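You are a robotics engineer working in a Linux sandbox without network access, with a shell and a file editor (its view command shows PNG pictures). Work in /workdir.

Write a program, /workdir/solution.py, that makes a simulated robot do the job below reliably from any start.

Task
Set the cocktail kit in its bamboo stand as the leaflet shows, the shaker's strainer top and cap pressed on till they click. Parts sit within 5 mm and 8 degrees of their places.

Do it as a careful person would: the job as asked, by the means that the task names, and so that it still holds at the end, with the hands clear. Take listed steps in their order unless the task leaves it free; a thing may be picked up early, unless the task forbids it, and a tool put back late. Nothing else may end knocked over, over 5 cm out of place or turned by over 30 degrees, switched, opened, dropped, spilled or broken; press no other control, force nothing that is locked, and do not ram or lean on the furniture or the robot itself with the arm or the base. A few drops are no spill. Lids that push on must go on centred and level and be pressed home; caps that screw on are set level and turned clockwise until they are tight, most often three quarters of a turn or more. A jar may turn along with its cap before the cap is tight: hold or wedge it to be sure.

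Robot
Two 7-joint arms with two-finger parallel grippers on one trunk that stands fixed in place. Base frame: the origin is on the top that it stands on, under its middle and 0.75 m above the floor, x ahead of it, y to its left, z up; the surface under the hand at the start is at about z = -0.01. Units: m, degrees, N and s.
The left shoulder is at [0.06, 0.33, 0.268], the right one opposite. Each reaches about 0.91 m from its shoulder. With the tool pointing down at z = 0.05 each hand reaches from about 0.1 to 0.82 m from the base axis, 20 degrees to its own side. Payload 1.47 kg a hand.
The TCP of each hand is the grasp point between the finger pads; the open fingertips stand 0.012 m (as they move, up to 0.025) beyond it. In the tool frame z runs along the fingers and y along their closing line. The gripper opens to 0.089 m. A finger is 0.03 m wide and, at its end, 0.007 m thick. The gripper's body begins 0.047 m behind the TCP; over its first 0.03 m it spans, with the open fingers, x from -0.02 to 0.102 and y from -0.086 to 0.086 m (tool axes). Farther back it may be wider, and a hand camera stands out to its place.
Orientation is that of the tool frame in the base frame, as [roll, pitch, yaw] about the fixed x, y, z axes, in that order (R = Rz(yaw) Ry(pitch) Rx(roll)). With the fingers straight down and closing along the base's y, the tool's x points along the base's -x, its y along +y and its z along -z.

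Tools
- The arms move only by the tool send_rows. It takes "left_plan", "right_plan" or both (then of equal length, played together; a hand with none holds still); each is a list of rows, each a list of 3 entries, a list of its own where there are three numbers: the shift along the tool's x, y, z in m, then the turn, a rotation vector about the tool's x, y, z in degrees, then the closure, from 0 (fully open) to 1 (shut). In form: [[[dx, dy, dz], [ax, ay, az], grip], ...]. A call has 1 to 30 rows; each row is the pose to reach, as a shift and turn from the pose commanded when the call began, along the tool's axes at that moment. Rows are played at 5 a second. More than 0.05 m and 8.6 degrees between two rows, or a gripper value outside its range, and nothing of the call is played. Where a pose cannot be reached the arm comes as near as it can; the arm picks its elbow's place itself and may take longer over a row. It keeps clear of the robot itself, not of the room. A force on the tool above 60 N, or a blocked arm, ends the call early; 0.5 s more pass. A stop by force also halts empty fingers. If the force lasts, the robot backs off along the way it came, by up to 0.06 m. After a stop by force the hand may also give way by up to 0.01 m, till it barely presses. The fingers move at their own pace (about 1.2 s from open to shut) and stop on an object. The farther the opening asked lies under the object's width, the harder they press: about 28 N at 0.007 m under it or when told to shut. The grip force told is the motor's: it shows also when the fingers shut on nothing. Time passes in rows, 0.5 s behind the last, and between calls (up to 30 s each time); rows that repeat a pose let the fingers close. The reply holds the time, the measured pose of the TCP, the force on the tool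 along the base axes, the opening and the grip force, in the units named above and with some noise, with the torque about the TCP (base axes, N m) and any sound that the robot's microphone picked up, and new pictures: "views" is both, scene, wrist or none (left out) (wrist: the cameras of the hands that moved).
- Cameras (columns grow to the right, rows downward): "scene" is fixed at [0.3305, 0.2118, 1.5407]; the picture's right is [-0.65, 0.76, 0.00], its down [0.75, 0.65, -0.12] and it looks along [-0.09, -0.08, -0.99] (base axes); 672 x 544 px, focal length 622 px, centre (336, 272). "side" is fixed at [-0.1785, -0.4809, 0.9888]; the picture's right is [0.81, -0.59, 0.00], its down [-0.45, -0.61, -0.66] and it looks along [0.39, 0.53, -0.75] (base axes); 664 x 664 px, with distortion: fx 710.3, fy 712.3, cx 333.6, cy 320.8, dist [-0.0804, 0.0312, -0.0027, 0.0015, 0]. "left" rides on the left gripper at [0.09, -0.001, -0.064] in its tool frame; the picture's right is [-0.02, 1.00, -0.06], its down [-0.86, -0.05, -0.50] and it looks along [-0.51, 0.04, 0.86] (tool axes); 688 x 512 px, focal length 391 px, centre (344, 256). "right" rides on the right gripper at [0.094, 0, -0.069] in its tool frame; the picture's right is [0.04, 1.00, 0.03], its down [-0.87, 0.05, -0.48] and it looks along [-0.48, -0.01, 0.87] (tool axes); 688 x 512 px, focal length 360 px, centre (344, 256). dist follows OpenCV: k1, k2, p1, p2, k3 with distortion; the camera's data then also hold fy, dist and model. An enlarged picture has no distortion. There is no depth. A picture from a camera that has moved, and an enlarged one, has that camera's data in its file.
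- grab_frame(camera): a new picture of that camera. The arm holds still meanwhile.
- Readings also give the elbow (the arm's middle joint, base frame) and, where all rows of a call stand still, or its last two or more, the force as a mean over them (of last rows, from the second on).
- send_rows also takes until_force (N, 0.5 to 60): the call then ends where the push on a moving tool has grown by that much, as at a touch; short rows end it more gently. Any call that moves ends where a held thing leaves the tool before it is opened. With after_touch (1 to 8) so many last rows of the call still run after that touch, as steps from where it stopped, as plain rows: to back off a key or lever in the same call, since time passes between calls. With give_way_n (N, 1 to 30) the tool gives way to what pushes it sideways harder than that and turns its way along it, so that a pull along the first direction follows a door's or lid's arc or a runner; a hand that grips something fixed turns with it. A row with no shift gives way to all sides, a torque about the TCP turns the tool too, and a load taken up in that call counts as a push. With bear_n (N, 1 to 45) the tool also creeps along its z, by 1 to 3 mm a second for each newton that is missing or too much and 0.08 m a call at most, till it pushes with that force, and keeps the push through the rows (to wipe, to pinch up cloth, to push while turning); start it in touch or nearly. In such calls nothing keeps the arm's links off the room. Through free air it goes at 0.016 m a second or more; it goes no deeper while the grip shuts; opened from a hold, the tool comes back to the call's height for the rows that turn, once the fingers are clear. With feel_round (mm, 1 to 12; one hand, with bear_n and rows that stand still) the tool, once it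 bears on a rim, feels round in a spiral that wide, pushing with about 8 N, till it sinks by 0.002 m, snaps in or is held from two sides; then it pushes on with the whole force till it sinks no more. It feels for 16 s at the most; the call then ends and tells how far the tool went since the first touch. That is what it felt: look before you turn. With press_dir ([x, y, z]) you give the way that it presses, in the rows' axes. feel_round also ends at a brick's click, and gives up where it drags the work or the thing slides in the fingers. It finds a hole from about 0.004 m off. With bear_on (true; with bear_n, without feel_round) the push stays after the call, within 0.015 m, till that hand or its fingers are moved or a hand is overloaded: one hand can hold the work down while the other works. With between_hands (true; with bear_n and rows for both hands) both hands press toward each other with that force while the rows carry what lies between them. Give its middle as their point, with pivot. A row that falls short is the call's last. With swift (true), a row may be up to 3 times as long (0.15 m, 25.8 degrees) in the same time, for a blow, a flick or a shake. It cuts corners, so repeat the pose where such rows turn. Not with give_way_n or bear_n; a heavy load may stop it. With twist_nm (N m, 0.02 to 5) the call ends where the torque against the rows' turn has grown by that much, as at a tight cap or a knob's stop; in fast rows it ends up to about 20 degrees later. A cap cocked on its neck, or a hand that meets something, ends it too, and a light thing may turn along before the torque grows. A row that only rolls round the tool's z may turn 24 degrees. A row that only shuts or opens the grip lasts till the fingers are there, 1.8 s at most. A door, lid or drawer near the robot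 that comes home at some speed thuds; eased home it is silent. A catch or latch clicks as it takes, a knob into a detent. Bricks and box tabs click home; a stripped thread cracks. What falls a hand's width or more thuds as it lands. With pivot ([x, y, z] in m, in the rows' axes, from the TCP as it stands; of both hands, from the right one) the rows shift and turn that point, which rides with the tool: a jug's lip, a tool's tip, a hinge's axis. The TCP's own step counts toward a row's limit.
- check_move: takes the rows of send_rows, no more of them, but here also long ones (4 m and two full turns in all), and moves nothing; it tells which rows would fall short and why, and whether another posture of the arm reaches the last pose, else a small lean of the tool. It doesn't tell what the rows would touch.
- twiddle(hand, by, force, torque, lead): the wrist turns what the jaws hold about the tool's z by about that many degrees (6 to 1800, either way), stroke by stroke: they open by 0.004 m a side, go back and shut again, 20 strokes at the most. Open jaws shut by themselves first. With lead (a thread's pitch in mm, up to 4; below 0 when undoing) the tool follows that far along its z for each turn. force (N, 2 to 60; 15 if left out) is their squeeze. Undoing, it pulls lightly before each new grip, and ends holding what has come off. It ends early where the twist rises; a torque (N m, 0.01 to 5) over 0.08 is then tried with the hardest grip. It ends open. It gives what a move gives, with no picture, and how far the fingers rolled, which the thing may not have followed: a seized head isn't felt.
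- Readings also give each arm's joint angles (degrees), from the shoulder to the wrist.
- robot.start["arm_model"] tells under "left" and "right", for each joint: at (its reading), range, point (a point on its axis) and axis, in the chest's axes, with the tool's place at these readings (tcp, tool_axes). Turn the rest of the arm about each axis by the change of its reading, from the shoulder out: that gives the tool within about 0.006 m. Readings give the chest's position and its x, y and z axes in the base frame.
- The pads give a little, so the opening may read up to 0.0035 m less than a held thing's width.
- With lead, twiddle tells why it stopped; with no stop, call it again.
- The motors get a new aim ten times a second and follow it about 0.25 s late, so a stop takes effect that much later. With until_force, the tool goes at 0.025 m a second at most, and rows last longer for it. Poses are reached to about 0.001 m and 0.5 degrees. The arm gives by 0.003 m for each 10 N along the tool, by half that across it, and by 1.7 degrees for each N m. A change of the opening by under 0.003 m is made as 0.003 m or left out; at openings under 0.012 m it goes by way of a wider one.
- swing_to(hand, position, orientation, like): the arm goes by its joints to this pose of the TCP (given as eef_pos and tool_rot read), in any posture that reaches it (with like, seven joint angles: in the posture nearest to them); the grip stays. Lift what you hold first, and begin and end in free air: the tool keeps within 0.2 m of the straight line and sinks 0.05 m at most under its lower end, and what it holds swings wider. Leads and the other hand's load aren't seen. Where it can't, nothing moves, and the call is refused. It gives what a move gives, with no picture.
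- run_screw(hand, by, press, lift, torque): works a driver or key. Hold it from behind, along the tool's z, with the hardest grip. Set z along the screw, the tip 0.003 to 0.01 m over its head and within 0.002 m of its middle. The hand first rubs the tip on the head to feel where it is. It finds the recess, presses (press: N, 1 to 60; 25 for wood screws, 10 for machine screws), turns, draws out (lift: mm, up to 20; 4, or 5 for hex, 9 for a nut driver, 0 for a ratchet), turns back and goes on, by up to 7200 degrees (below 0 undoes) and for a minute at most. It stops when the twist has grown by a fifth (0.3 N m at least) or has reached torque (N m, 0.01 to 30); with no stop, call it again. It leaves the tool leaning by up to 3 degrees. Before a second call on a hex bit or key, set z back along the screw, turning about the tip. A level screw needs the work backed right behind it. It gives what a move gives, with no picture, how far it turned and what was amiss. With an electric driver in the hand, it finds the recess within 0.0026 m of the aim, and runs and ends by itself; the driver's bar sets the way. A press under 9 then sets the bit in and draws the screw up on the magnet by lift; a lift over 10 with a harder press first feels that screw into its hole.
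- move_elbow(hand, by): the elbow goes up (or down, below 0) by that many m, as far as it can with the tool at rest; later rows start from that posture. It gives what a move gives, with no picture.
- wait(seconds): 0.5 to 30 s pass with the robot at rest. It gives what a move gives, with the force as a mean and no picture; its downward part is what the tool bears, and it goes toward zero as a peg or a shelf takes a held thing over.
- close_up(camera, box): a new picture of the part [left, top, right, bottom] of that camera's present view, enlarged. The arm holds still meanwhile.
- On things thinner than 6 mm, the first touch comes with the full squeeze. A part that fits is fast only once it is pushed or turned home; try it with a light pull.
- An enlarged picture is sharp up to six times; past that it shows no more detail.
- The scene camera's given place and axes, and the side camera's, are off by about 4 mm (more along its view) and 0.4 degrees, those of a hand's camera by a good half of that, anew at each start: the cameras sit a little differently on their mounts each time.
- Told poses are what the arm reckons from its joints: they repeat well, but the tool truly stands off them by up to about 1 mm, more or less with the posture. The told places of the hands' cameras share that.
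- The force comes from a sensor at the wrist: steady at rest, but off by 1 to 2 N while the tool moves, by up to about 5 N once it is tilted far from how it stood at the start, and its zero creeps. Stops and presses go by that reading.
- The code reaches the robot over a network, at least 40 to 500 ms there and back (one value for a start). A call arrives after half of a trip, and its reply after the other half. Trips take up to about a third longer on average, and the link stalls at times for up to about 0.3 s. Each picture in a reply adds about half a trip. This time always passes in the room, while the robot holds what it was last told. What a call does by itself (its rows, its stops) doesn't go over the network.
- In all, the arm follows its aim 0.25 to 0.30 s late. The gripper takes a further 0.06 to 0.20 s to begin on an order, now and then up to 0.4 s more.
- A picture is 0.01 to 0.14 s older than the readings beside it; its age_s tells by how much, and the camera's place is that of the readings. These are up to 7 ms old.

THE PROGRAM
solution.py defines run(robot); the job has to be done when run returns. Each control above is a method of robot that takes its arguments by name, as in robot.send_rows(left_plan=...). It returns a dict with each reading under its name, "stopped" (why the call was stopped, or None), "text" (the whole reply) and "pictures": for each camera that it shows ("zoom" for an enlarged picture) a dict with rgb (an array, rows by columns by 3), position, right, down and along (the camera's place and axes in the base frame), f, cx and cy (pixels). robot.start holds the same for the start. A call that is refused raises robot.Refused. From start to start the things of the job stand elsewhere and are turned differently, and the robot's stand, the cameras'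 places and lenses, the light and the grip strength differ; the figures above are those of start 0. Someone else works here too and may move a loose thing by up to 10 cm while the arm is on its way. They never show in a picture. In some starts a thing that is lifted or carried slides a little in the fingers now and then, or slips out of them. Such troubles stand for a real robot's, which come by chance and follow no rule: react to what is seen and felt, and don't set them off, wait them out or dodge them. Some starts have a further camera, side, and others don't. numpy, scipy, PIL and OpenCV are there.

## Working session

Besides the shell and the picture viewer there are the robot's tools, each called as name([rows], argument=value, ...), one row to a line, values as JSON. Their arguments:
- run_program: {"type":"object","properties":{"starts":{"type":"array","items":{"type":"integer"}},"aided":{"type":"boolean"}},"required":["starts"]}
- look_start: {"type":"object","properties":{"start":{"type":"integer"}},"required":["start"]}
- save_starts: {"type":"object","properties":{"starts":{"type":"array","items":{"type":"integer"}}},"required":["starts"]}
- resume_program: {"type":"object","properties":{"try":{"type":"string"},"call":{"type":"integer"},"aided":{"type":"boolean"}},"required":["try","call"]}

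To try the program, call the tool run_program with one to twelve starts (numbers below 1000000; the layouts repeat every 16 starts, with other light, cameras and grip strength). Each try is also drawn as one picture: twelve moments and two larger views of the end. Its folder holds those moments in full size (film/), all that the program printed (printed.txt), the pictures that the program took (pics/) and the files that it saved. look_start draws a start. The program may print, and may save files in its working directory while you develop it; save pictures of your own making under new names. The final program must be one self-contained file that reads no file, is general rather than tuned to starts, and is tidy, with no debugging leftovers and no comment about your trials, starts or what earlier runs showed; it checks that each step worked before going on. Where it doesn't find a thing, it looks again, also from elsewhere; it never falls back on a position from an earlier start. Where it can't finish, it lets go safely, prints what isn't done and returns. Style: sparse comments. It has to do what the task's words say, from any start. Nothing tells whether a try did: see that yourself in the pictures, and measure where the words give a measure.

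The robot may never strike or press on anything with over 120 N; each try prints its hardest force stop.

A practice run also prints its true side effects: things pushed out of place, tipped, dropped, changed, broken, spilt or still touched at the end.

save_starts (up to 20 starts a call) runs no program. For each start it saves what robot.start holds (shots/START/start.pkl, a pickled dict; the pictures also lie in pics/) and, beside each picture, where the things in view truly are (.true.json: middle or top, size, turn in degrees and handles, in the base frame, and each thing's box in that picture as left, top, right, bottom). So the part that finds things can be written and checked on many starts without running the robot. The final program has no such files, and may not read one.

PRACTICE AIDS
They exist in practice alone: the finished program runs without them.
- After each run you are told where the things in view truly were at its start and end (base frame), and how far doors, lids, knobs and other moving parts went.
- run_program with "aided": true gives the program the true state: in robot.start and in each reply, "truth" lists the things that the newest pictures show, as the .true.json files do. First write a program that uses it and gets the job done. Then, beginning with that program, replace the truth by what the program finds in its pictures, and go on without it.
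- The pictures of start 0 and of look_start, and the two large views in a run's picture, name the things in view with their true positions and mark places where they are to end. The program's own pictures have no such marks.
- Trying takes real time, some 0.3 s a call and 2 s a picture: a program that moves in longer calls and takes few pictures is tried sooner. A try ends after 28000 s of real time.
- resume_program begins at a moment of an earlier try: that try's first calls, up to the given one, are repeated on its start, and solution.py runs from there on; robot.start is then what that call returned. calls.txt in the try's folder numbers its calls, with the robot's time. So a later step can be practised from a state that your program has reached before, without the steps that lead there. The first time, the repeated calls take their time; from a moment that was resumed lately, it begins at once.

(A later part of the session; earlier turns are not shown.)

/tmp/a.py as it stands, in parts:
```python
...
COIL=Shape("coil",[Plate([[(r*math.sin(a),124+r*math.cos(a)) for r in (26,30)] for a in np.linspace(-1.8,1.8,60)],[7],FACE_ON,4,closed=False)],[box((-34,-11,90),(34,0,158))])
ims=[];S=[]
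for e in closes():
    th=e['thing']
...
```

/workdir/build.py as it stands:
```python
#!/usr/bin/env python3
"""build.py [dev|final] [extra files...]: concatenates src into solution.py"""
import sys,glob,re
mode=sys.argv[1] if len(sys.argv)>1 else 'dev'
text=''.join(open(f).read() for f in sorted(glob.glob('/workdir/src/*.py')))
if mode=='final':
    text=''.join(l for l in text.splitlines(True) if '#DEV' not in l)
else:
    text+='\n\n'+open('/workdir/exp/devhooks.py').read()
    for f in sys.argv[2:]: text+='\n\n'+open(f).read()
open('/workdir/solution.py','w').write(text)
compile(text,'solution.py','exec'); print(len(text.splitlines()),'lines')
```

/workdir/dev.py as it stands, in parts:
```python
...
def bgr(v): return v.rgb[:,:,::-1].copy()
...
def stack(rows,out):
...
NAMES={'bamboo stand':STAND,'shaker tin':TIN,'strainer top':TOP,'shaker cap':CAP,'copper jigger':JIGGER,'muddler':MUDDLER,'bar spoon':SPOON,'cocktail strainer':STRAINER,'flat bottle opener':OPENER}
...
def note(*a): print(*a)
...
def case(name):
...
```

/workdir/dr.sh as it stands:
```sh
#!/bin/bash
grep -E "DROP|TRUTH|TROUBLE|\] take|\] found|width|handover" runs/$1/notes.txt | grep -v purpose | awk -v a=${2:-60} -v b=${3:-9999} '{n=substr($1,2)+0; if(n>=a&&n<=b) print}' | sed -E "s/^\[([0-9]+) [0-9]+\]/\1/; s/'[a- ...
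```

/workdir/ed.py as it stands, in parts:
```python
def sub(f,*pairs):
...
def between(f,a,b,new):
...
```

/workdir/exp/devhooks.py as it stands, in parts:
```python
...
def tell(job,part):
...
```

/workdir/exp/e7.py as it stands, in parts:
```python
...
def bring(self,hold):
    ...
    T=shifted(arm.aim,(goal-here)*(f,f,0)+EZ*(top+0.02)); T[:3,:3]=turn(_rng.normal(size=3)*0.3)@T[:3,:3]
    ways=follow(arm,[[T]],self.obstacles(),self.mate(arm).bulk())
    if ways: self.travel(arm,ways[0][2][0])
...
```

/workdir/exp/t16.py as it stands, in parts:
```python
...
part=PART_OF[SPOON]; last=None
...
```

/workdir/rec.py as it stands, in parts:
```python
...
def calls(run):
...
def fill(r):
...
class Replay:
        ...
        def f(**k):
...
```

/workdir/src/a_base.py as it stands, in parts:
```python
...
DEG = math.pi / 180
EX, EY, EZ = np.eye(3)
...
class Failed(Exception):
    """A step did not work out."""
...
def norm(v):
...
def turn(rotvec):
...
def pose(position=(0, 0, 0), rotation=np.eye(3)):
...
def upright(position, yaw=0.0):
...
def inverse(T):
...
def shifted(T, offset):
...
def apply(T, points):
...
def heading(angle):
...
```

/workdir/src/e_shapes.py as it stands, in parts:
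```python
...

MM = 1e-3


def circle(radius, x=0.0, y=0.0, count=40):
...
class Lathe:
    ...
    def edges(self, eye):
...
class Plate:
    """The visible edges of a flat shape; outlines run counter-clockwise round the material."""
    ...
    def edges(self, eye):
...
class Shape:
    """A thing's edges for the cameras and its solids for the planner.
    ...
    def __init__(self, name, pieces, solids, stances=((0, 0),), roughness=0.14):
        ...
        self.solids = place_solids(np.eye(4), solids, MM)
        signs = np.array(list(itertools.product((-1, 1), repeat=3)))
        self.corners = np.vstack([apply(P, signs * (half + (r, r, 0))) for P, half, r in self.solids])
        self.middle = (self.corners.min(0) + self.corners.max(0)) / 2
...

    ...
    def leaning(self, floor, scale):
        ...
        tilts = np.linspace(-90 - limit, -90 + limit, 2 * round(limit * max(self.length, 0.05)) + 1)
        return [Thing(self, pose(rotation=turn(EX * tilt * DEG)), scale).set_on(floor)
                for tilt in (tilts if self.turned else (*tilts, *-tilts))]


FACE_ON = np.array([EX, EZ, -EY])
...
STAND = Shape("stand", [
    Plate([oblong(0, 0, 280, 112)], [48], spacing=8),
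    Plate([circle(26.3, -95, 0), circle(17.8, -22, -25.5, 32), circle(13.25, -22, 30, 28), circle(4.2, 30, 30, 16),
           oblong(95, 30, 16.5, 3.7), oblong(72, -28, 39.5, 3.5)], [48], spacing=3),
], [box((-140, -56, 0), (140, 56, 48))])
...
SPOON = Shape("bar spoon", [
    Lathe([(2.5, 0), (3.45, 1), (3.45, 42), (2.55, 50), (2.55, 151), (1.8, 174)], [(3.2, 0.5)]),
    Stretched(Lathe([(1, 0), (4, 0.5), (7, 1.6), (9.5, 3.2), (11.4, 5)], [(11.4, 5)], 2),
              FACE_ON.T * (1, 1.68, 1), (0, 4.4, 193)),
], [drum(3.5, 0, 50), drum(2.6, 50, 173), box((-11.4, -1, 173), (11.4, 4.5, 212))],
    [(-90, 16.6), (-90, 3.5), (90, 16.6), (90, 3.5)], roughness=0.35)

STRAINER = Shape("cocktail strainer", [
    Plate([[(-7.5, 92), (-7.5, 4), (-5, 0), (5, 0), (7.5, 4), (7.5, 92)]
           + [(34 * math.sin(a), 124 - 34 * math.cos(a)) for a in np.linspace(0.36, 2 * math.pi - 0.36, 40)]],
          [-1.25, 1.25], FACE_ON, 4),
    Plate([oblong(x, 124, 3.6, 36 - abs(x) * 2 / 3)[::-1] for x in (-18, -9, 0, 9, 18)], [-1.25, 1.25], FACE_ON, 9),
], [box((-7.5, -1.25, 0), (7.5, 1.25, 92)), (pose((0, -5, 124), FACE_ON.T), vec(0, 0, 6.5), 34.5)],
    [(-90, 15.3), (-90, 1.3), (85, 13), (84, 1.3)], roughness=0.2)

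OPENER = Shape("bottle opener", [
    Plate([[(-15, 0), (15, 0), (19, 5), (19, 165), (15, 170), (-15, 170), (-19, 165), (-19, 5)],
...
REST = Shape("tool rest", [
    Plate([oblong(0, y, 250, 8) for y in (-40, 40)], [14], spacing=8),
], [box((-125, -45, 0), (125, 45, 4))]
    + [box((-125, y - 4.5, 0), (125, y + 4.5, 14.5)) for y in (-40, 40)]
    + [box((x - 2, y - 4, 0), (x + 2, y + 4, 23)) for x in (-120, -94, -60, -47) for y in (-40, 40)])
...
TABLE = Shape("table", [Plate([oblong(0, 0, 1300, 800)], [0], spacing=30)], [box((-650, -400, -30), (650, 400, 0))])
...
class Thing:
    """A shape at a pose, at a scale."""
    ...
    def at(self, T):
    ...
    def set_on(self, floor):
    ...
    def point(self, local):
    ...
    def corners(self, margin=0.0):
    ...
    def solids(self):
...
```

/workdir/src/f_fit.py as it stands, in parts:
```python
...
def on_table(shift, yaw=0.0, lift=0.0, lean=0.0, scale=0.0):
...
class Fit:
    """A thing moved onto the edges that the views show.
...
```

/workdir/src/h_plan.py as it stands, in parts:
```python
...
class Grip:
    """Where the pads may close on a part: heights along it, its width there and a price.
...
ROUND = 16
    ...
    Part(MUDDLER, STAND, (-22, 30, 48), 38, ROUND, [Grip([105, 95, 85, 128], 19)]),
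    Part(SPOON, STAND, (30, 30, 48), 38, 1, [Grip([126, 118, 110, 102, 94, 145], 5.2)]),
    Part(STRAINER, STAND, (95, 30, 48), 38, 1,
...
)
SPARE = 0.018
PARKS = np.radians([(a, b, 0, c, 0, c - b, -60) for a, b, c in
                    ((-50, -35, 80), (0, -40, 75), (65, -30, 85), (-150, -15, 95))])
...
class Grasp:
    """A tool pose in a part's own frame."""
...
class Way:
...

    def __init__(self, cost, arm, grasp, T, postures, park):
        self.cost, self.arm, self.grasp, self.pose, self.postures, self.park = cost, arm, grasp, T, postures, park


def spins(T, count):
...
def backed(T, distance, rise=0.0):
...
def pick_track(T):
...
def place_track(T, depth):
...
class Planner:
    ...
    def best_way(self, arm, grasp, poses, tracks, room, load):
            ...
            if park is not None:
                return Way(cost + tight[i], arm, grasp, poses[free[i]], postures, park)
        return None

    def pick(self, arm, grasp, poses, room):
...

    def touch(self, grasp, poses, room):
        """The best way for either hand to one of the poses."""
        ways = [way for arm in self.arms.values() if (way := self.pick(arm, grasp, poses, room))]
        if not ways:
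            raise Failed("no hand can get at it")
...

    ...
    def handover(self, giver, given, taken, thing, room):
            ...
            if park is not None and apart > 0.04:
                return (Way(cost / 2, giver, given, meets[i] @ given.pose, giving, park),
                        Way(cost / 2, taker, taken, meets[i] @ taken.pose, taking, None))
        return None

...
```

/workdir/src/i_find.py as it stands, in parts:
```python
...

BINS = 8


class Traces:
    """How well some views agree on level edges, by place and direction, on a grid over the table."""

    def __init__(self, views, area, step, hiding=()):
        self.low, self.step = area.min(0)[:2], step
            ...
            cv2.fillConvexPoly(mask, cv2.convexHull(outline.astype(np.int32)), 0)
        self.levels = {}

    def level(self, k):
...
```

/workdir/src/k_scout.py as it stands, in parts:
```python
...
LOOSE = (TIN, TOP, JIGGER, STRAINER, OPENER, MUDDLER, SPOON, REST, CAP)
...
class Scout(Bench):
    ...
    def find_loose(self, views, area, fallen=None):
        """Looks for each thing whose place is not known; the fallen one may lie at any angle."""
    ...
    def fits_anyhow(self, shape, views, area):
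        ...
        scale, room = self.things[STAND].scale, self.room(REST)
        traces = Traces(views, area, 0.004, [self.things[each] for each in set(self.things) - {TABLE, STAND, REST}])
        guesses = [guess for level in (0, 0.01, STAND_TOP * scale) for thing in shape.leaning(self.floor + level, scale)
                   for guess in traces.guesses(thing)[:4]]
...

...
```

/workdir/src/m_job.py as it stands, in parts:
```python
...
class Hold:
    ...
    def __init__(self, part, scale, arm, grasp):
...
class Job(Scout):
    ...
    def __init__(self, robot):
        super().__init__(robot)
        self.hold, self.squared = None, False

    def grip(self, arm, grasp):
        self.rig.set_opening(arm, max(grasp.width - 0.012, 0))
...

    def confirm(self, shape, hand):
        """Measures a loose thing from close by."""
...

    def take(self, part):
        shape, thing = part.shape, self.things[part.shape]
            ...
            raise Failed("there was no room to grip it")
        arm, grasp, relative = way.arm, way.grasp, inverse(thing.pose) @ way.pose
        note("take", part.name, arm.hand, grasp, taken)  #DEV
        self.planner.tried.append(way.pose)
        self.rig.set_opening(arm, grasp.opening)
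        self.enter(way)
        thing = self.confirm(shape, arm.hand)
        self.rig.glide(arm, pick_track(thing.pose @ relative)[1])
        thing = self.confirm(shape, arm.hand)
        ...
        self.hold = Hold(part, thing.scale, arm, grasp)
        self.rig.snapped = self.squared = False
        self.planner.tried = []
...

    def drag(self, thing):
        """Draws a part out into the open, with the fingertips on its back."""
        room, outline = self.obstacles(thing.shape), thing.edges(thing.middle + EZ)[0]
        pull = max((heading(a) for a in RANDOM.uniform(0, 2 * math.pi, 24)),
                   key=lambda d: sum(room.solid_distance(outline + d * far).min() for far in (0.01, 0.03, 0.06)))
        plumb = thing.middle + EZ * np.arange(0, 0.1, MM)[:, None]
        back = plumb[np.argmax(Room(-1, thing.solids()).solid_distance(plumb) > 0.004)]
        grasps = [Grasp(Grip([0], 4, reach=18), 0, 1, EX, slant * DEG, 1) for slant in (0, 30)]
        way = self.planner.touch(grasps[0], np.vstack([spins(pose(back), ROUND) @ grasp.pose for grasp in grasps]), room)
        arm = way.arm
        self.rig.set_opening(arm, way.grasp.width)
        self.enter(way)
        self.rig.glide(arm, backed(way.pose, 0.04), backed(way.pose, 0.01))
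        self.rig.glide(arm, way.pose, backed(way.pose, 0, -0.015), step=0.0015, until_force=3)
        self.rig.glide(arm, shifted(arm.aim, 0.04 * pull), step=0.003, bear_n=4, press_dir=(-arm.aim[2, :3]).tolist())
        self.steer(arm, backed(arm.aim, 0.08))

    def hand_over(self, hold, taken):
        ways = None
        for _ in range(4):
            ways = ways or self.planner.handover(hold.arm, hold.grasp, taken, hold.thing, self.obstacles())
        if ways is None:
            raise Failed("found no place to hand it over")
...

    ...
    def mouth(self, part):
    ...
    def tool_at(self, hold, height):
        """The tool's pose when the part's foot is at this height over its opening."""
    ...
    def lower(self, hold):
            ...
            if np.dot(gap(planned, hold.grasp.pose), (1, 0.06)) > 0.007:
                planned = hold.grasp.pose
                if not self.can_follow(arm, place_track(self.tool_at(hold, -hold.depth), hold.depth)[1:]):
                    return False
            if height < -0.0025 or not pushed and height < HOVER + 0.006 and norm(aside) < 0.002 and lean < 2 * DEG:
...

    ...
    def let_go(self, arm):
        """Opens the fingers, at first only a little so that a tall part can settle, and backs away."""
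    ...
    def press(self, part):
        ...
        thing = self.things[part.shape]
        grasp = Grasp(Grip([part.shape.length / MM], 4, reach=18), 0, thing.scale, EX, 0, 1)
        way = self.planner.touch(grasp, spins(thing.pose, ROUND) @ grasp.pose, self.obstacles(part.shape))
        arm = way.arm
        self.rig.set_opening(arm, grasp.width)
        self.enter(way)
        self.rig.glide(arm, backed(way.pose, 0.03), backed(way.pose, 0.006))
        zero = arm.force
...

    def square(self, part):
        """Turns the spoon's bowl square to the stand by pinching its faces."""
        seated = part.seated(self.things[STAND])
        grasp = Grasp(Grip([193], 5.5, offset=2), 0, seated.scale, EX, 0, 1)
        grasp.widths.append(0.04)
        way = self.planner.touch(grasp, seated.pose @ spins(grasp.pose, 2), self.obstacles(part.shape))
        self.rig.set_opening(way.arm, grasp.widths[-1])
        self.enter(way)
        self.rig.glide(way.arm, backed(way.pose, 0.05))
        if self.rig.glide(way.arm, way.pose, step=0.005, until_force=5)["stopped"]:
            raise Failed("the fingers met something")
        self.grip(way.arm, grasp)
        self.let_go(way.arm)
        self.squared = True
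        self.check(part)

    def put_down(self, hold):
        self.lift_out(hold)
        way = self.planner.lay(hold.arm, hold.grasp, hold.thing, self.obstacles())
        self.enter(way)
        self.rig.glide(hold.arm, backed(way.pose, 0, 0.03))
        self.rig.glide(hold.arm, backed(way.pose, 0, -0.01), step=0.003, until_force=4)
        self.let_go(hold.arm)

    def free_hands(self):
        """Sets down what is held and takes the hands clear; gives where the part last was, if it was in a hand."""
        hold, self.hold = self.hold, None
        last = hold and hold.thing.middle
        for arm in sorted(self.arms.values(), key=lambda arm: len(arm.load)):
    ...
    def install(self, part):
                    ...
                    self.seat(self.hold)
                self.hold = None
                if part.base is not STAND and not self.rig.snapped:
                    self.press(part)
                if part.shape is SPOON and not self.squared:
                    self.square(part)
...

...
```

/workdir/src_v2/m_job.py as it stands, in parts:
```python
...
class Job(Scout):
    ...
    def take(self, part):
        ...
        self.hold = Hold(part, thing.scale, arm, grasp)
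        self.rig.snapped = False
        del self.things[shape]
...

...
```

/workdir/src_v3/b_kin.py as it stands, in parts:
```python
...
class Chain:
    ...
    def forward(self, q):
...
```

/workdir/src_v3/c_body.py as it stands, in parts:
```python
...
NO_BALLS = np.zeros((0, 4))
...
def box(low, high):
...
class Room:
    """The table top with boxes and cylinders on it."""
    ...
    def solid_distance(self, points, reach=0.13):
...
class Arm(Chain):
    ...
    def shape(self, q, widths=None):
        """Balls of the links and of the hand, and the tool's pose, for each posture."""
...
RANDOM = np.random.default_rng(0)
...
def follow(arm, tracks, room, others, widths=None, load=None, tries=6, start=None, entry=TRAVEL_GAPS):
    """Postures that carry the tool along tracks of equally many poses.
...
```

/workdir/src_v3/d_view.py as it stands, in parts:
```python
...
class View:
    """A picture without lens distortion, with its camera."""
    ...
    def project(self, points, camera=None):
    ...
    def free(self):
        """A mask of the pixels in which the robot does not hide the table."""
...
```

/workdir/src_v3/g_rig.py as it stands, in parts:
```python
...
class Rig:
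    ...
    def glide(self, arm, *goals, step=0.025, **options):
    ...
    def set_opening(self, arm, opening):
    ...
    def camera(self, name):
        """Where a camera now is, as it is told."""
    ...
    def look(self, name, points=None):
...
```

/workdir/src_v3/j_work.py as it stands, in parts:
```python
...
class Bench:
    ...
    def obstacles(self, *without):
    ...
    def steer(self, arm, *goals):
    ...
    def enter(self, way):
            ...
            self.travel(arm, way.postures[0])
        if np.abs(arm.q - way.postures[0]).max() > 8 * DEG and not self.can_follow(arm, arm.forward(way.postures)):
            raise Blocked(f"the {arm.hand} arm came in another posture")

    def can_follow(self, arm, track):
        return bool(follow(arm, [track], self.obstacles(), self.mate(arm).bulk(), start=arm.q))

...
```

```bash
cd /workdir && cat > /tmp/e10.py <<'EOF'
from ed import *
sub('src/e_shapes.py',('''OPENER = Shape(''','''COIL = Shape("coil", [
    Plate([[(r * math.sin(a), 124 + r * math.cos(a)) for r in (26, 30)] for a in np.linspace(-1.8, 1.8, 60)],
          [7], FACE_ON, closed=False),
], [box((-34, -11, 90), (34, 0, 158))])

OPENER = Shape('''))
sub('src/h_plan.py',
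('''    def __init__(self, cost, arm, grasp, T, postures, park):
        self.cost, self.arm, self.grasp, self.pose, self.postures, self.park = cost, arm, grasp, T, postures, park
''','''    def __init__(self, cost, arm, grasp, T, postures, park, room):
        self.cost, self.arm, self.grasp, self.pose = cost, arm, grasp, T
        self.postures, self.park, self.room = postures, park, room
        self.track = arm.forward(postures)
'''),
('poses[free[i]], postures, park)','poses[free[i]], postures, park, room)'),
('giving, park),','giving, park, room),'),('taking, None))','taking, None, room))'),
('[Grip([126, 118, 110, 102, 94, 145], 5.2)]','[Grip([126, 118, 110, 102, 94, 145], 5.2), Grip([30], 6.9, 1.5)]'),
('''    def touch(self, grasp, poses, room):
        """The best way for either hand to one of the poses."""
        ways = [way for arm in self.arms.values() if (way := self.pick(arm, grasp, poses, room))]
''','''    def touch(self, grasp, strokes, room):
        """The best way for either hand to come down, follow one of these lists of poses and rise again."""
        starts = [stroke[0] for stroke in strokes]
        tracks = [pick_track(stroke[0])[:2] + stroke + pick_track(stroke[-1])[3:] for stroke in strokes]
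        ways = [way for arm in self.arms.values() if (way := self.best_way(arm, grasp, starts, tracks, room, NO_BALLS))]
'''))
sub('src/j_work.py',
('self.can_follow(arm, arm.forward(way.postures))','self.can_follow(arm, way.track, way.room)'),
('''    def can_follow(self, arm, track):
        return bool(follow(arm, [track], self.obstacles(), ''','''    def can_follow(self, arm, track, room):
        return bool(follow(arm, [track], room, '''))
between('src/m_job.py','    def drag(self','    def hand_over(self','''    def drag(self, thing):
        """Draws a part out into the open, with the fingertips on its back."""
        room, outline = self.obstacles(thing.shape), thing.edges(thing.middle + EZ)[0]

        def freeness(pull):
            return (sum(room.solid_distance(outline + pull * share, 0.04).min() for share in (0.25, 0.75, 1.5))
                    + 3 * pull @ (0.38 * EX - thing.middle))

        pull = max((0.045 * heading(a) for a in RANDOM.uniform(0, 2 * math.pi, 24)), key=freeness)
        grasps, strokes = [Grasp(FINGERTIPS, 0, 1, EX, slant * DEG, 1) for slant in (0, 30)], []
        for share in (0.5, 0.15, 0.85):
            plumb = thing.point(EZ * share * thing.shape.length) + EZ * np.arange(0, 0.1, MM)[:, None]
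            back = pose(plumb[np.argmax(Room(-1, thing.solids()).solid_distance(plumb) > 0.004)])
            strokes += [[T, shifted(T, pull)] for grasp in grasps for T in spins(back, 8) @ grasp.pose]
        way = self.planner.touch(grasps[0], strokes, room)
        arm = self.approach(way)
        self.rig.glide(arm, way.track[1], backed(way.pose, 0.01))
        self.rig.glide(arm, way.pose, backed(way.pose, 0, -0.015), step=0.0015, until_force=3)
        self.rig.glide(arm, shifted(arm.aim, pull), step=0.003, bear_n=4, press_dir=(-arm.aim[2, :3]).tolist())
        self.steer(arm, backed(arm.aim, 0, 0.08))

''')
between('src/m_job.py','    def square(self','    def put_down(self','''    def square(self, part):
        """Pinches the spoon's bowl square to the stand, and turns it round if it then faces the back."""
        seated, twists = part.seated(self.things[STAND]), [[0]]
        grasp = Grasp(Grip([193], 5.5, offset=2), 0, seated.scale, EX, 0, 1)
        grasp.widths.append(0.04)
        for _ in range(3):
            strokes = [[seated.pose @ upright((0, 0, 0), angle) @ T for angle in twist]
                       for T in spins(grasp.pose, 2) for twist in twists]
            way = self.planner.touch(grasp, strokes, self.obstacles(part.shape))
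            arm = self.approach(way, grasp.widths[-1])
            self.rig.glide(arm, backed(way.pose, 0.05))
            if self.rig.glide(arm, way.pose, step=0.005, until_force=5)["stopped"]:
                raise Failed("the fingers met something")
            self.grip(arm, grasp)
            self.rig.glide(arm, *way.track[2:-2])
            self.let_go(arm)
            views = self.look_at_stand(seated.corners(0.03), seated.middle)
            front, back = (Fit(seated.at(T), views, on_table(MM, 2 * DEG, 1.5 * MM, 1.5 * DEG), self.mouth(part),
                               room=self.room(part.shape)) for T in spins(seated.pose, 2))
            note("  faces", front.score, front.trust, back.trust, tell(self, part))  #DEV
            if max(front.score, back.score) < 0.42:
                raise Failed("it is not seen in its place")
            if front.trust > back.trust - 0.015:
                return
            twists = np.linspace((math.pi, -math.pi), 0, 10).T
        raise Failed("it faces the back")

''')
sub('src/h_plan.py',('SPARE = 0.018\n','FINGERTIPS = Grip([0], 4, reach=18)\nSPARE = 0.018\n'))
sub('src/m_job.py',
('self.hold, self.squared = None, False','self.hold = None'),
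('self.rig.snapped = self.squared = False','self.rig.snapped = False'),
(' and not self.squared:',':'),
('''    def grip(self''','''    def approach(self, way, opening=FINGERTIPS.width):
        self.planner.tried.append(way.pose)
        self.rig.set_opening(way.arm, opening)
        self.enter(way)
        return way.arm

    def grip(self'''),
('''        grasp = Grasp(Grip([part.shape.length / MM], 4, reach=18), 0, thing.scale, EX, 0, 1)
        way = self.planner.touch(grasp, spins(thing.pose, ROUND) @ grasp.pose, self.obstacles(part.shape))
        arm = way.arm
        self.rig.set_opening(arm, grasp.width)
        self.enter(way)
''','''        grasp, top = Grasp(FINGERTIPS, 0, 1, EX, 0, 1), thing.pose @ pose(EZ * thing.shape.length * thing.scale)
        way = self.planner.touch(grasp, [[T] for T in spins(top, ROUND) @ grasp.pose], self.obstacles(part.shape))
        arm = self.approach(way)
'''),
('''place_track(self.tool_at(hold, -hold.depth), hold.depth)[1:]):
''','''track[1:], self.obstacles()):
'''),
('''                planned = hold.grasp.pose
''','''                planned, track = hold.grasp.pose, place_track(self.tool_at(hold, -hold.depth), hold.depth)
'''),
('''        arm, grasp, relative = way.arm, way.grasp, inverse(thing.pose) @ way.pose
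        note("take", part.name, arm.hand, grasp, taken)  #DEV
        self.planner.tried.append(way.pose)
        self.rig.set_opening(arm, grasp.opening)
        self.enter(way)
        thing = self.confirm(shape, arm.hand)
''','''        grasp, relative = way.grasp, inverse(thing.pose) @ way.pose
        note("take", part.name, way.arm.hand, grasp, taken)  #DEV
        arm = self.approach(way, grasp.opening)
        thing = self.confirm(shape, arm.hand)
        if shape is STRAINER and not face_known and self.is_flipped(thing, arm.hand):
            self.things[shape] = thing.at(spins(thing.pose, 2)[1])
            return self.take(part, True)
'''),
('''    def take(self, part):''','''    def is_flipped(self, strainer, hand):
        """Whether the strainer lies on its other face, going by the wires of its coil."""
        coil_up = strainer.pose[2, 1] < 0
        coil = Thing(COIL, spins(strainer.pose, 2)[0 if coil_up else 1], strainer.scale)
        fit = Fit(coil, [self.rig.look(hand, strainer.corners(0.012))], on_table(0.1 * MM), starts=1, doubt=MM)
        note("  coil", coil_up, fit.score, fit.share)  #DEV
        return fit.share > 0.15 and (fit.score > 0.55) != coil_up

    def take(self, part, face_known=False):'''))
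EOF
./py /tmp/e10.py; cat v/ha.txt v/hb.txt | grep -v '^The'; ls cases; sed -i 's/^COIL=.*//; s/closes()/closes("017*")/' /tmp/a.py; ./py /tmp/a.py; ./py exp/t16.py '017*'
```

```text
015_start104_106.pkl
015_start107_271.pkl
close_015_start104.pkl
close_015_start105.pkl
close_015_start106.pkl
close_015_start107.pkl
close_015_start108.pkl
close_015_start109.pkl
close_016_start110.pkl
close_016_start111.pkl
close_016_start112.pkl
close_016_start113.pkl
close_016_start114.pkl
close_016_start115.pklTraceback (most recent call last):
  File "/tmp/a.py", line 13, in <module>
    stack([S[i:i+12] for i in range(0,len(S),12)],'v/a.png')
    ~~~~~^^^^^^^^^^^^^^^^^^^^^^^^^^^^^^^^^^^^^^^^^^^^^^^^^^^
  File "/workdir/dev.py", line 30, in stack
    w=max(i.shape[1] for i in R); cv2.imwrite(out,np.vstack([np.pad(i,((0,0),(0,w-i.shape[1]),(0,0))) for i in R]))
ValueError: max() iterable argument is empty
```

```bash
cd /workdir && pkill -f hook.py; cat > exp/c1.py <<'EOF'
DROP=(SPOON,STRAINER); ROLL=1
EOF
python3 - <<'EOF'
s=open('/workdir/exp/e7.py').read()
s=s.replace("""    ways=follow(arm,[[T]],""","""    Ts=[[T]] if not globals().get('ROLL') else [[pose(T[:3,3]+EZ*0.08,turn(EZ*b)@turn(hold.thing.pose[:3,2]*a)@arm.aim[:3,:3])] for a in (1.9,-1.9) for b in range(6)]
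    ways=follow(arm,Ts,""")
open('/workdir/exp/e7.py','w').write(s)
EOF
python3 build.py dev exp/c1.py exp/e7.py
```

```text
2430 lines
```

run_program(starts=[204,205,206,207], aided=true)

```text
start 204: the program ran to its end; ended at 947 s after 565 calls; force stops 0; side effects: none; picture: runs/018_start204/film.png
truly, at the start (base frame, m): bamboo stand middle [0.336, 0.29, 0.015], turned 99.0 degrees; shaker tin middle [0.3, 0.522, 0.043], turned -94.0 degrees; copper jigger middle [0.214, 0.233, 0.035], turned -67.0 degrees; muddler middle [0.267, -0.023, 0.015], turned -100.0 degrees; bar spoon middle [0.27, -0.074, 0.008], turned -100.0 degrees; cocktail strainer middle [0.261, -0.145, 0.012], turned -108.0 degrees; flat bottle opener middle [0.233, -0.214, 0.007], turned -93.0 degrees; strainer top middle [0.093, 0.155, 0.017], turned -8.0 degrees; shaker cap middle [0.147, 0.24, 0.004], turned 19.0 degrees; tool rest middle [0.262, -0.122, 0.003], turned -100.0 degrees; leaflet middle [0.574, 0.487, 0.123], turned -89.0 degrees
truly, at the end (base frame, m): bamboo stand middle [0.336, 0.29, 0.015], turned 99.0 degrees; shaker tin middle [0.351, 0.201, 0.06], turned -14.0 degrees; copper jigger middle [0.364, 0.273, 0.067], turned 32.0 degrees; muddler middle [0.311, 0.266, 0.088], turned -50.0 degrees; bar spoon middle [0.307, 0.315, 0.103], turned 99.0 degrees; cocktail strainer middle [0.3, 0.376, 0.078], turned 99.0 degrees; flat bottle opener middle [0.352, 0.363, 0.083], turned 98.0 degrees; strainer top middle [0.351, 0.201, 0.127], turned -157.0 degrees; shaker cap middle [0.351, 0.201, 0.15], turned -17.0 degrees
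The shaker tin: it slipped out of the fingers.
The strainer top: it is not where it was.
The bar spoon: dropped on purpose.
The bar spoon: found no place to hand it over.
The cocktail strainer: dropped on purpose.
The cocktail strainer: it slipped out of the fingers.
The kit is set.

start 205: the program ran to its end; ended at 1568 s after 741 calls; force stops 0; side effects: none; picture: runs/018_start205/film.png
truly, at the start (base frame, m): bamboo stand middle [0.245, -0.075, 0.02], turned -40.0 degrees; shaker tin middle [0.252, 0.289, 0.049], turned 69.0 degrees; copper jigger middle [0.375, 0.121, 0.04], turned 12.0 degrees; muddler middle [0.343, -0.284, 0.019], turned -90.0 degrees; bar spoon middle [0.359, -0.343, 0.012], turned -79.0 degrees; cocktail strainer middle [0.345, -0.418, 0.016], turned -74.0 degrees; flat bottle opener middle [0.348, -0.488, 0.011], turned -79.0 degrees; strainer top middle [0.4, 0.201, 0.022], turned 57.0 degrees; shaker cap middle [0.125, 0.21, 0.008], turned -12.0 degrees; leaflet middle [0.621, 0.112, 0.121], turned -88.0 degrees; tool rest middle [0.355, -0.389, 0.007], turned -90.0 degrees
truly, at the end (base frame, m): bamboo stand middle [0.245, -0.075, 0.02], turned -40.0 degrees; shaker tin middle [0.171, -0.013, 0.067], turned -39.0 degrees; copper jigger middle [0.211, -0.081, 0.075], turned 39.0 degrees; muddler middle [0.247, -0.037, 0.097], turned 148.0 degrees; bar spoon middle [0.288, -0.071, 0.113], turned -40.0 degrees; cocktail strainer middle [0.336, -0.121, 0.086], turned -40.0 degrees; flat bottle opener middle [0.283, -0.142, 0.092], turned 140.0 degrees; strainer top middle [0.171, -0.013, 0.138], turned 16.0 degrees; shaker cap middle [0.171, -0.013, 0.162], turned 85.0 degrees
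The strainer top: it is not where it was.
The bar spoon: dropped on purpose.
The bar spoon: it was not found.
The cocktail strainer: dropped on purpose.
The bar spoon: it slipped out of the fingers.
The kit is set.

start 206: the program ran to its end; ended at 713 s after 443 calls; force stops 0; side effects: none; picture: runs/018_start206/film.png
truly, at the start (base frame, m): bamboo stand middle [0.501, -0.043, 0.019], turned 30.0 degrees; shaker tin middle [0.819, -0.293, 0.05], turned 25.0 degrees; copper jigger middle [0.432, -0.313, 0.04], turned -56.0 degrees; muddler middle [0.38, 0.084, 0.018], turned 167.0 degrees; bar spoon middle [0.322, 0.084, 0.011], turned 167.0 degrees; cocktail strainer middle [0.244, 0.11, 0.015], turned 175.0 degrees; flat bottle opener middle [0.152, 0.121, 0.009], turned 175.0 degrees; strainer top middle [0.596, -0.237, 0.021], turned -140.0 degrees; shaker cap middle [0.535, -0.397, 0.006], turned 8.0 degrees; tool rest middle [0.268, 0.097, 0.005], turned 167.0 degrees; leaflet middle [0.426, -0.556, 0.116], turned 142.0 degrees
truly, at the end (base frame, m): bamboo stand middle [0.501, -0.043, 0.019], turned 30.0 degrees; shaker tin middle [0.412, -0.094, 0.069], turned -35.0 degrees; copper jigger middle [0.494, -0.079, 0.077], turned 42.0 degrees; muddler middle [0.465, -0.027, 0.101], turned -166.0 degrees; bar spoon middle [0.516, 0.0, 0.118], turned 30.0 degrees; cocktail strainer middle [0.577, 0.031, 0.089], turned 29.0 degrees; flat bottle opener middle [0.584, -0.03, 0.095], turned 31.0 degrees; strainer top middle [0.412, -0.094, 0.145], turned -133.0 degrees; shaker cap middle [0.412, -0.094, 0.171], turned 36.0 degrees
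The bar spoon: dropped on purpose.
The cocktail strainer: dropped on purpose.
The kit is set.

start 207: the program ran to its end; ended at 754 s after 469 calls; force stops 0; side effects: none; picture: runs/018_start207/film.png
truly, at the start (base frame, m): bamboo stand middle [0.233, 0.161, 0.015], turned 3.0 degrees; shaker tin middle [0.274, -0.141, 0.045], turned 32.0 degrees; copper jigger middle [0.437, 0.082, 0.036], turned -163.0 degrees; muddler middle [0.472, -0.075, 0.015], turned -111.0 degrees; bar spoon middle [0.465, -0.131, 0.008], turned -111.0 degrees; cocktail strainer middle [0.437, -0.201, 0.012], turned -111.0 degrees; flat bottle opener middle [0.415, -0.285, 0.006], turned -103.0 degrees; strainer top middle [0.441, 0.389, 0.017], turned 46.0 degrees; shaker cap middle [0.285, 0.322, 0.003], turned -138.0 degrees; tool rest middle [0.445, -0.182, 0.002], turned -111.0 degrees; leaflet middle [0.626, 0.281, 0.117], turned -96.0 degrees
truly, at the end (base frame, m): bamboo stand middle [0.233, 0.161, 0.015], turned 3.0 degrees; shaker tin middle [0.132, 0.157, 0.064], turned -32.0 degrees; copper jigger middle [0.21, 0.134, 0.072], turned -115.0 degrees; muddler middle [0.208, 0.192, 0.095], turned 78.0 degrees; bar spoon middle [0.266, 0.194, 0.112], turned 3.0 degrees; cocktail strainer middle [0.332, 0.19, 0.084], turned 3.0 degrees; flat bottle opener middle [0.31, 0.137, 0.09], turned 3.0 degrees; strainer top middle [0.132, 0.157, 0.138], turned -14.0 degrees; shaker cap middle [0.132, 0.157, 0.163], turned 157.0 degrees
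The bar spoon: dropped on purpose.
The cocktail strainer: dropped on purpose.
The kit is set.
```

```bash
cd /workdir; grep -hE "coil|faces" runs/018*/notes.txt | cut -c1-110; ./dr.sh 018_start205 240 700 | head -30; ls runs/018_start205/case* runs/018_start205/*again*
```

```text
[406 671]   faces 0.6229 0.5332 0.6234 TRUE [30.   29.1  91.94] yaw -180 tilt 0
[418 693]   faces 0.7107 0.5909 0.5167 TRUE [30.54 25.84 91.94] yaw 0 tilt 3
[423 705]   coil True 0.9478 0.8333
[454 763]   coil True 0.9731 1
[487 826]   coil True 0.9404 1
[339 666]   coil True 0.861 0.7
[383 760]   coil True 0.8522 1
[724 1541]   faces 0.782 0.6852 0.5475 TRUE [30.05 30.38 92.01] yaw 0 tilt 0
[300 479]   faces 0.5844 0.439 0.6145 TRUE [29.23 30.23 91.79] yaw 178 tilt 0
[312 503]   faces 0.7717 0.6213 0.4293 TRUE [31.98 27.57 91.79] yaw 0 tilt 2
[319 518]   coil True 0.8833 0.75
[353 586]   coil True 0.9012 0.8667
[349 545]   faces 0.7502 0.5947 0.3075 TRUE [33.03 29.74 92.38] yaw 0 tilt 2
[354 554]   coil True 0.9176 0.7667
[387 620]   coil True 0.9556 1

248 handover 3.317
248 take spoon right h95 w5.3 a75+ pad(-3,9) h147 w5.3 a45+ pad(0,18) w5.5/5.269 w5.5/5.269
269 DROP spoon .5598 True 344.45 -33.09 307.7 
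290 found .57/.45+.00 262 -13 -3 1 ., .54/.42+.00 293 -38 -3 1 . | TRUTH  (array( 298., -117., 47.), 156.0, 90)
312 found .50/.42+.04 314 -367 8 -1 ., .60/.44+.00 266 -16 -3 1 . | TRUTH  (array( 298., -117., 47.), 156.0, 90)
334 found .47/.38+.04 315 -367 9 -1 ., .58/.43+-.05 314 -82 46 -1 -. | TRUTH  (array( 298., -117., 47.), 156.0, 90)
334 TROUBLE spoon it was not found
334 handover 2.158
334 take strainer right h75 w15.2 a60+ pad(-6,8) h126 w12.7 a15- pad(0,-8) w15.1/15.2 w10.7/12.67
357 DROP strainer .7915 True 364.79 -114.05 325.96
378 found .91/.88+.00 461 -65 2 -1 ., .91/.88+-.05 460 -65 -8 1 -.
378 found .55/.44+.04 314 -363 8 -1 ., .57/.46+.00 257 -8 -4 -1 . | TRUTH  (array(459., -66., 2.), -71.0, 90)
378 handover 4.819
378 take strainer left h75 w15.2 a90+ pad(0,0) h126 w12.7 a0+ pad(0,-8) w15.1/15.2 w10.7/12.67
418 take opener right h150 w38.5 a30+ pad(-8,7) None w38.3/38.5
621 found .59/.45+.04 314 -407 8 -1 ., .54/.45+.04 315 -369 8 -1 . | TRUTH  (array( 279., -115., 47.), -44.0, 90)
643 found .73/.68+-.05 278 -116 48 .5 -0 , .70/.63+-.05 278 -116 48 .7 -0  | TRUTH  (array( 279., -115., 47.), -44.0, 90)
643 handover 5.842
643 take spoon left h30 w7.0 a120+ pad(8,6) h147 w5.3 a30+ pad(0,18) w7.5/6.991
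654 TROUBLE spoon it slipped out of the fingers
672 found .76/.69+-.05 354 -12 27 -1 .3, .75/.69+-.05 354 -12 27 -1 .3 | TRUTH  (array(354., -13., 27.), 106.0, 75)
672 handover 3.556
672 take spoon right h95 w5.3 a75+ pad(0,17) h147 w5.3 a45- pad(0,18) w5.5/5.269 w5.5/5.269
runs/018_start205/case_104.pkl
runs/018_start205/case_290.pkl
runs/018_start205/case_312.pkl
runs/018_start205/case_334.pkl
runs/018_start205/case_378.pkl
runs/018_start205/case_621.pkl
runs/018_start205/case_643.pkl
runs/018_start205/case_672.pkl
runs/018_start205/k104_009_again.jpg
runs/018_start205/k290_037_again.jpg
runs/018_start205/k378_041_again.jpg
runs/018_start205/k672_073_again.jpg
```

```bash
cd /workdir && cat > /tmp/a.py <<'EOF'
from dev import *
from rec import calls,fill
import dev
job,views,d=case('runs/017_start200/case_765.pkl'); job.find_loose(views,d['area'])
th=job.things[STRAINER]; C=calls('017_start200')
for i in range(766,776):
    if C[i][0] in('close_up','grab_frame'):
        v=View('right',list(fill(C[i][2])['pictures'].values())[0]); f=Fit(th,[v],on_table(0.003,DEG,0.002))
        c=Fit(Thing(COIL,f.thing.pose,th.scale),[v],on_table(0.1*MM),starts=1,doubt=MM); print(i,f.score,c.score,c.share)
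job,views,d=case('runs/018_start205/case_290.pkl')
stack([[cv2.resize(bgr(v),None,fx=.8,fy=.8) for v in views[:3]],[cv2.resize(bgr(v),None,fx=.8,fy=.8) for v in views[3:]]],'v/a.png')
EOF
./py /tmp/a.py
```

```text
found ['cocktail strainer 0.92/0.88+0.04 [ 326. -195.    7.] [-1.  0.]', 'cocktail strainer 0.92/0.88+0.00 [ 326. -195.    7.] [-1.  0.]']
769 0.87774526652001 0.06681276476576564 1.0
771 0.8082101901920631 0.056878045664361686 0.7
```

View /workdir/v/a.png

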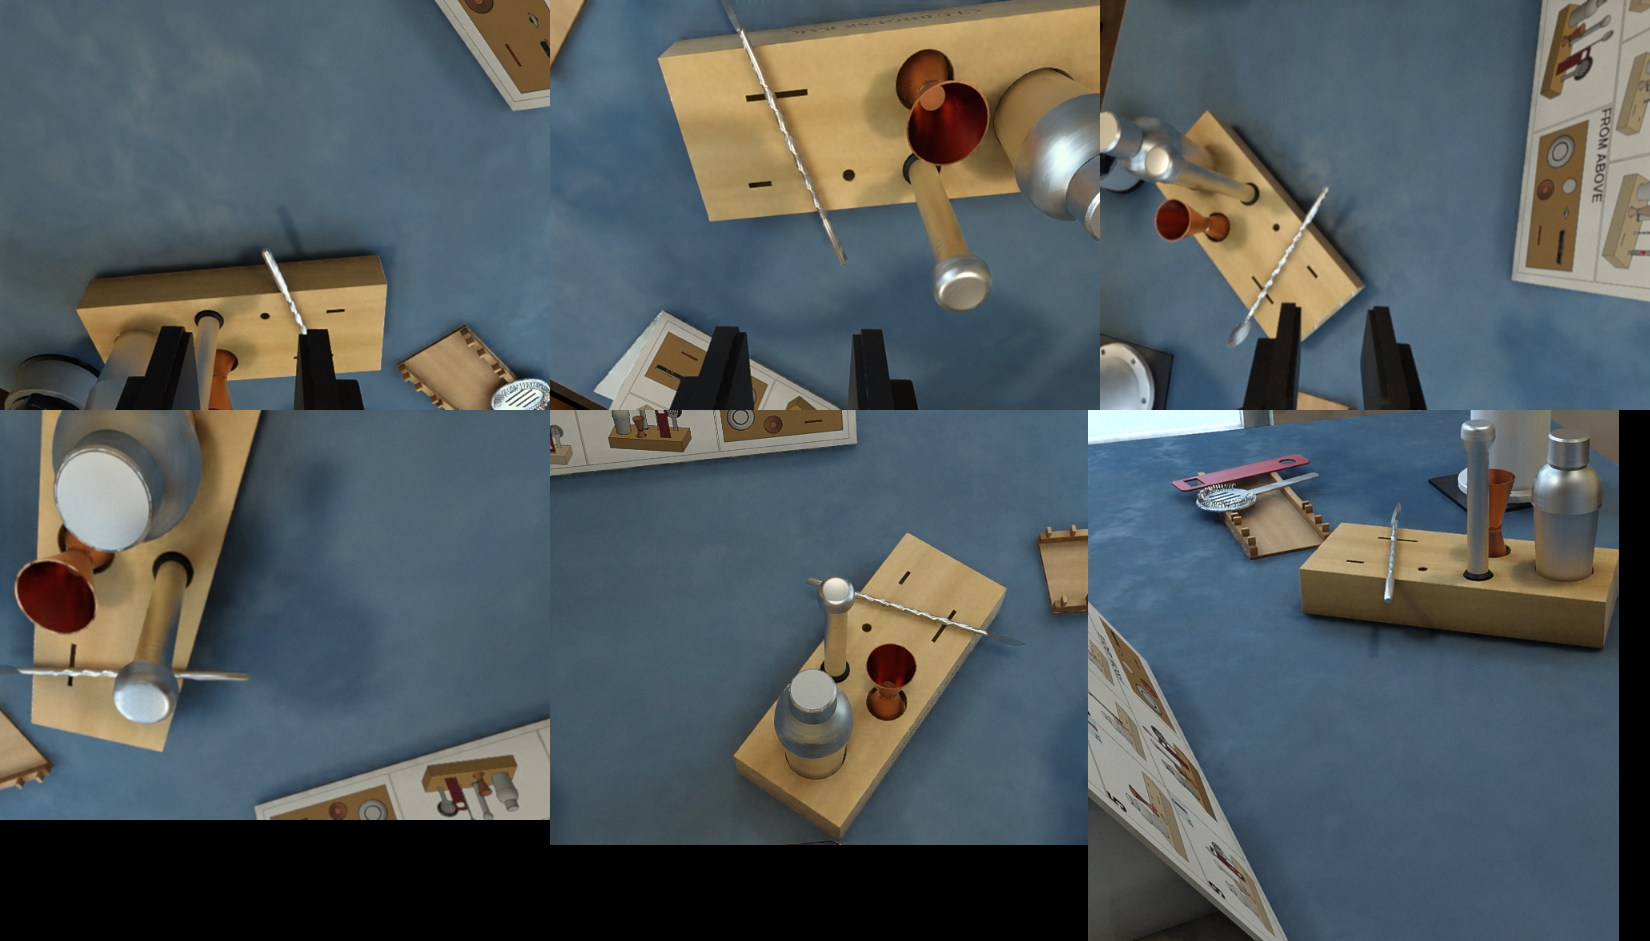

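```bash
cd /workdir && cat > /tmp/e11.py <<'EOF'
from ed import *
sub('src/e_shapes.py',
('''        return [Thing(self, pose(rotation=turn(EX * tilt * DEG)), scale).set_on(floor)
                for tilt in (tilts if self.turned else (*tilts, *-tilts))]
''','''        return [Thing(self, pose(rotation=turn(EX * tilt * DEG) @ turn(EZ * roll * DEG)), scale).set_on(floor)
                for tilt in tilts for roll in ((0,) if self.turned else (0, 55, -55))]
'''),
('[(-90, 16.6), (-90, 3.5), (90, 16.6), (90, 3.5)]','[(-90, 16.6), (-90, 3.5)]'),
('[(-90, 15.3), (-90, 1.3), (85, 13), (84, 1.3)]','[(-90, 15.3), (-90, 1.3), (90, 11)]'))
sub('src/i_find.py',
('''    def __init__(self, views, area, step, hiding=()):''','''    def __init__(self, views, area, step, hiding=(), boxes=()):'''),
('''        self.levels = {}
''','''        for (view, mask), (T, half, _) in itertools.product(self.masks.items(), boxes):
            cv2.polylines(mask, list(np.clip(view.project(apply(T, BOX_EDGES * half)), -1e4, 1e4).astype(np.int32)), False, 0)
        self.levels = {}
'''),
('''BINS = 8
''','''BINS = 8
BOX_EDGES = np.array([(a, b) for a, b in itertools.combinations(SIGNS, 2) if a @ b == 1])
'''))
sub('src/e_shapes.py',
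('''        signs = np.array(list(itertools.product((-1, 1), repeat=3)))
''',''),('apply(P, signs *','apply(P, SIGNS *'),
('MM = 1e-3\n','MM = 1e-3\nSIGNS = np.array(list(itertools.product((-1, 1), repeat=3)))\n'))
sub('src/k_scout.py',
('''        traces = Traces(views, area, 0.004, [self.things[each] for each in set(self.things) - {TABLE, STAND, REST}])
''','''        hiding = [thing for each, thing in self.things.items() if each not in (TABLE, STAND, REST)]
        traces = Traces(views, area, 0.004, hiding, self.things[STAND].solids() + self.things[TABLE].solids())
'''))
sub('src/m_job.py',
('''        coil_up = strainer.pose[2, 1] < 0
        coil = Thing(COIL, spins(strainer.pose, 2)[0 if coil_up else 1], strainer.scale)
''','''        expected = apply(inverse(strainer.pose), self.rig.camera(hand)[:3, 3])[1] < 0
        coil = Thing(COIL, spins(strainer.pose, 2)[0 if expected else 1], strainer.scale)
'''),('"  coil", coil_up','"  coil", expected'),('!= coil_up','!= expected'))
EOF
./py /tmp/e11.py
cat > exp/t17.py <<'EOF'
from dev import *
import dev
dev.note=lambda *a:None
k,n=int(sys.argv[1]),int(sys.argv[2]); pat=sys.argv[3] if len(sys.argv)>3 else '*'; only=sys.argv[4] if len(sys.argv)>4 else ''
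for f in sorted(glob.glob(f'runs/{pat}/case_*.pkl'))[k::n]:
    job,views,d=case(f)
    if only not in d['fallen']: continue
    sh=[s for s in LOOSE if s.name==d['fallen']][0]; t=d['truth'][[a for a in NAMES if NAMES[a] is sh][0]]; c=np.array(t['centre'])
    ad=job.adopt; t0=time.time()
    def adopt(fits):
        if fits and fits[0].thing.shape is sh:
            g=[x.trust for x in fits if norm(x.thing.middle-c)<0.012]; b=[x.trust for x in fits if norm(x.thing.middle-c)>=0.012]
            print(f[14:17],f[-7:-4],sh.name.split()[-1][:5],'%.2f %.2f'%(max(g,default=0),max(b,default=0)),'%ds'%(time.time()-t0),end=' | ',flush=True)
        ad(fits)
    job.adopt=adopt; job.find_loose(views,d['area'],sh)
EOF
(timeout 550 ./py exp/t17.py 0 2 '01[78]*' spoon > v/a.txt 2>&1 & timeout 550 ./py exp/t17.py 1 2 '01[78]*' spoon > v/b.txt 2>&1; wait); cat v/a.txt v/b.txt
```

```text
200 649 spoon 0.72 0.52 14s | 201 428 spoon 0.68 0.48 15s | 201 479 spoon 0.72 0.47 15s | 201 517 spoon 0.71 0.45 15s | 201 555 spoon 0.70 0.47 15s | 201 749 spoon 0.69 0.51 14s | 202 438 spoon 0.65 0.37 14s | 202 505 spoon 0.74 0.54 14s | 202 612 spoon 0.64 0.43 14s | 203 597 spoon 0.66 0.41 16s | 204 351 spoon 0.76 0.45 15s | 205 290 spoon 0.71 0.40 16s | 205 334 spoon 0.61 0.43 39s | 205 621 spoon 0.62 0.50 49s | 205 672 spoon 0.69 0.48 19s | 200 608 spoon 0.76 0.55 14s | 201 460 spoon 0.70 0.48 15s | 201 498 spoon 0.68 0.46 15s | 201 535 spoon 0.75 0.47 15s | 201 576 spoon 0.71 0.47 15s | 202 471 spoon 0.63 0.40 14s | 202 538 spoon 0.72 0.47 14s | 203 551 spoon 0.73 0.49 16s | 203 630 spoon 0.67 0.41 15s | 204 311 spoon 0.75 0.53 15s | 205 312 spoon 0.60 0.42 38s | 205 643 spoon 0.59 0.45 40s | 206 253 spoon 0.74 0.41 21s | 207 284 spoon 0.61 0.56 20s | 
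```

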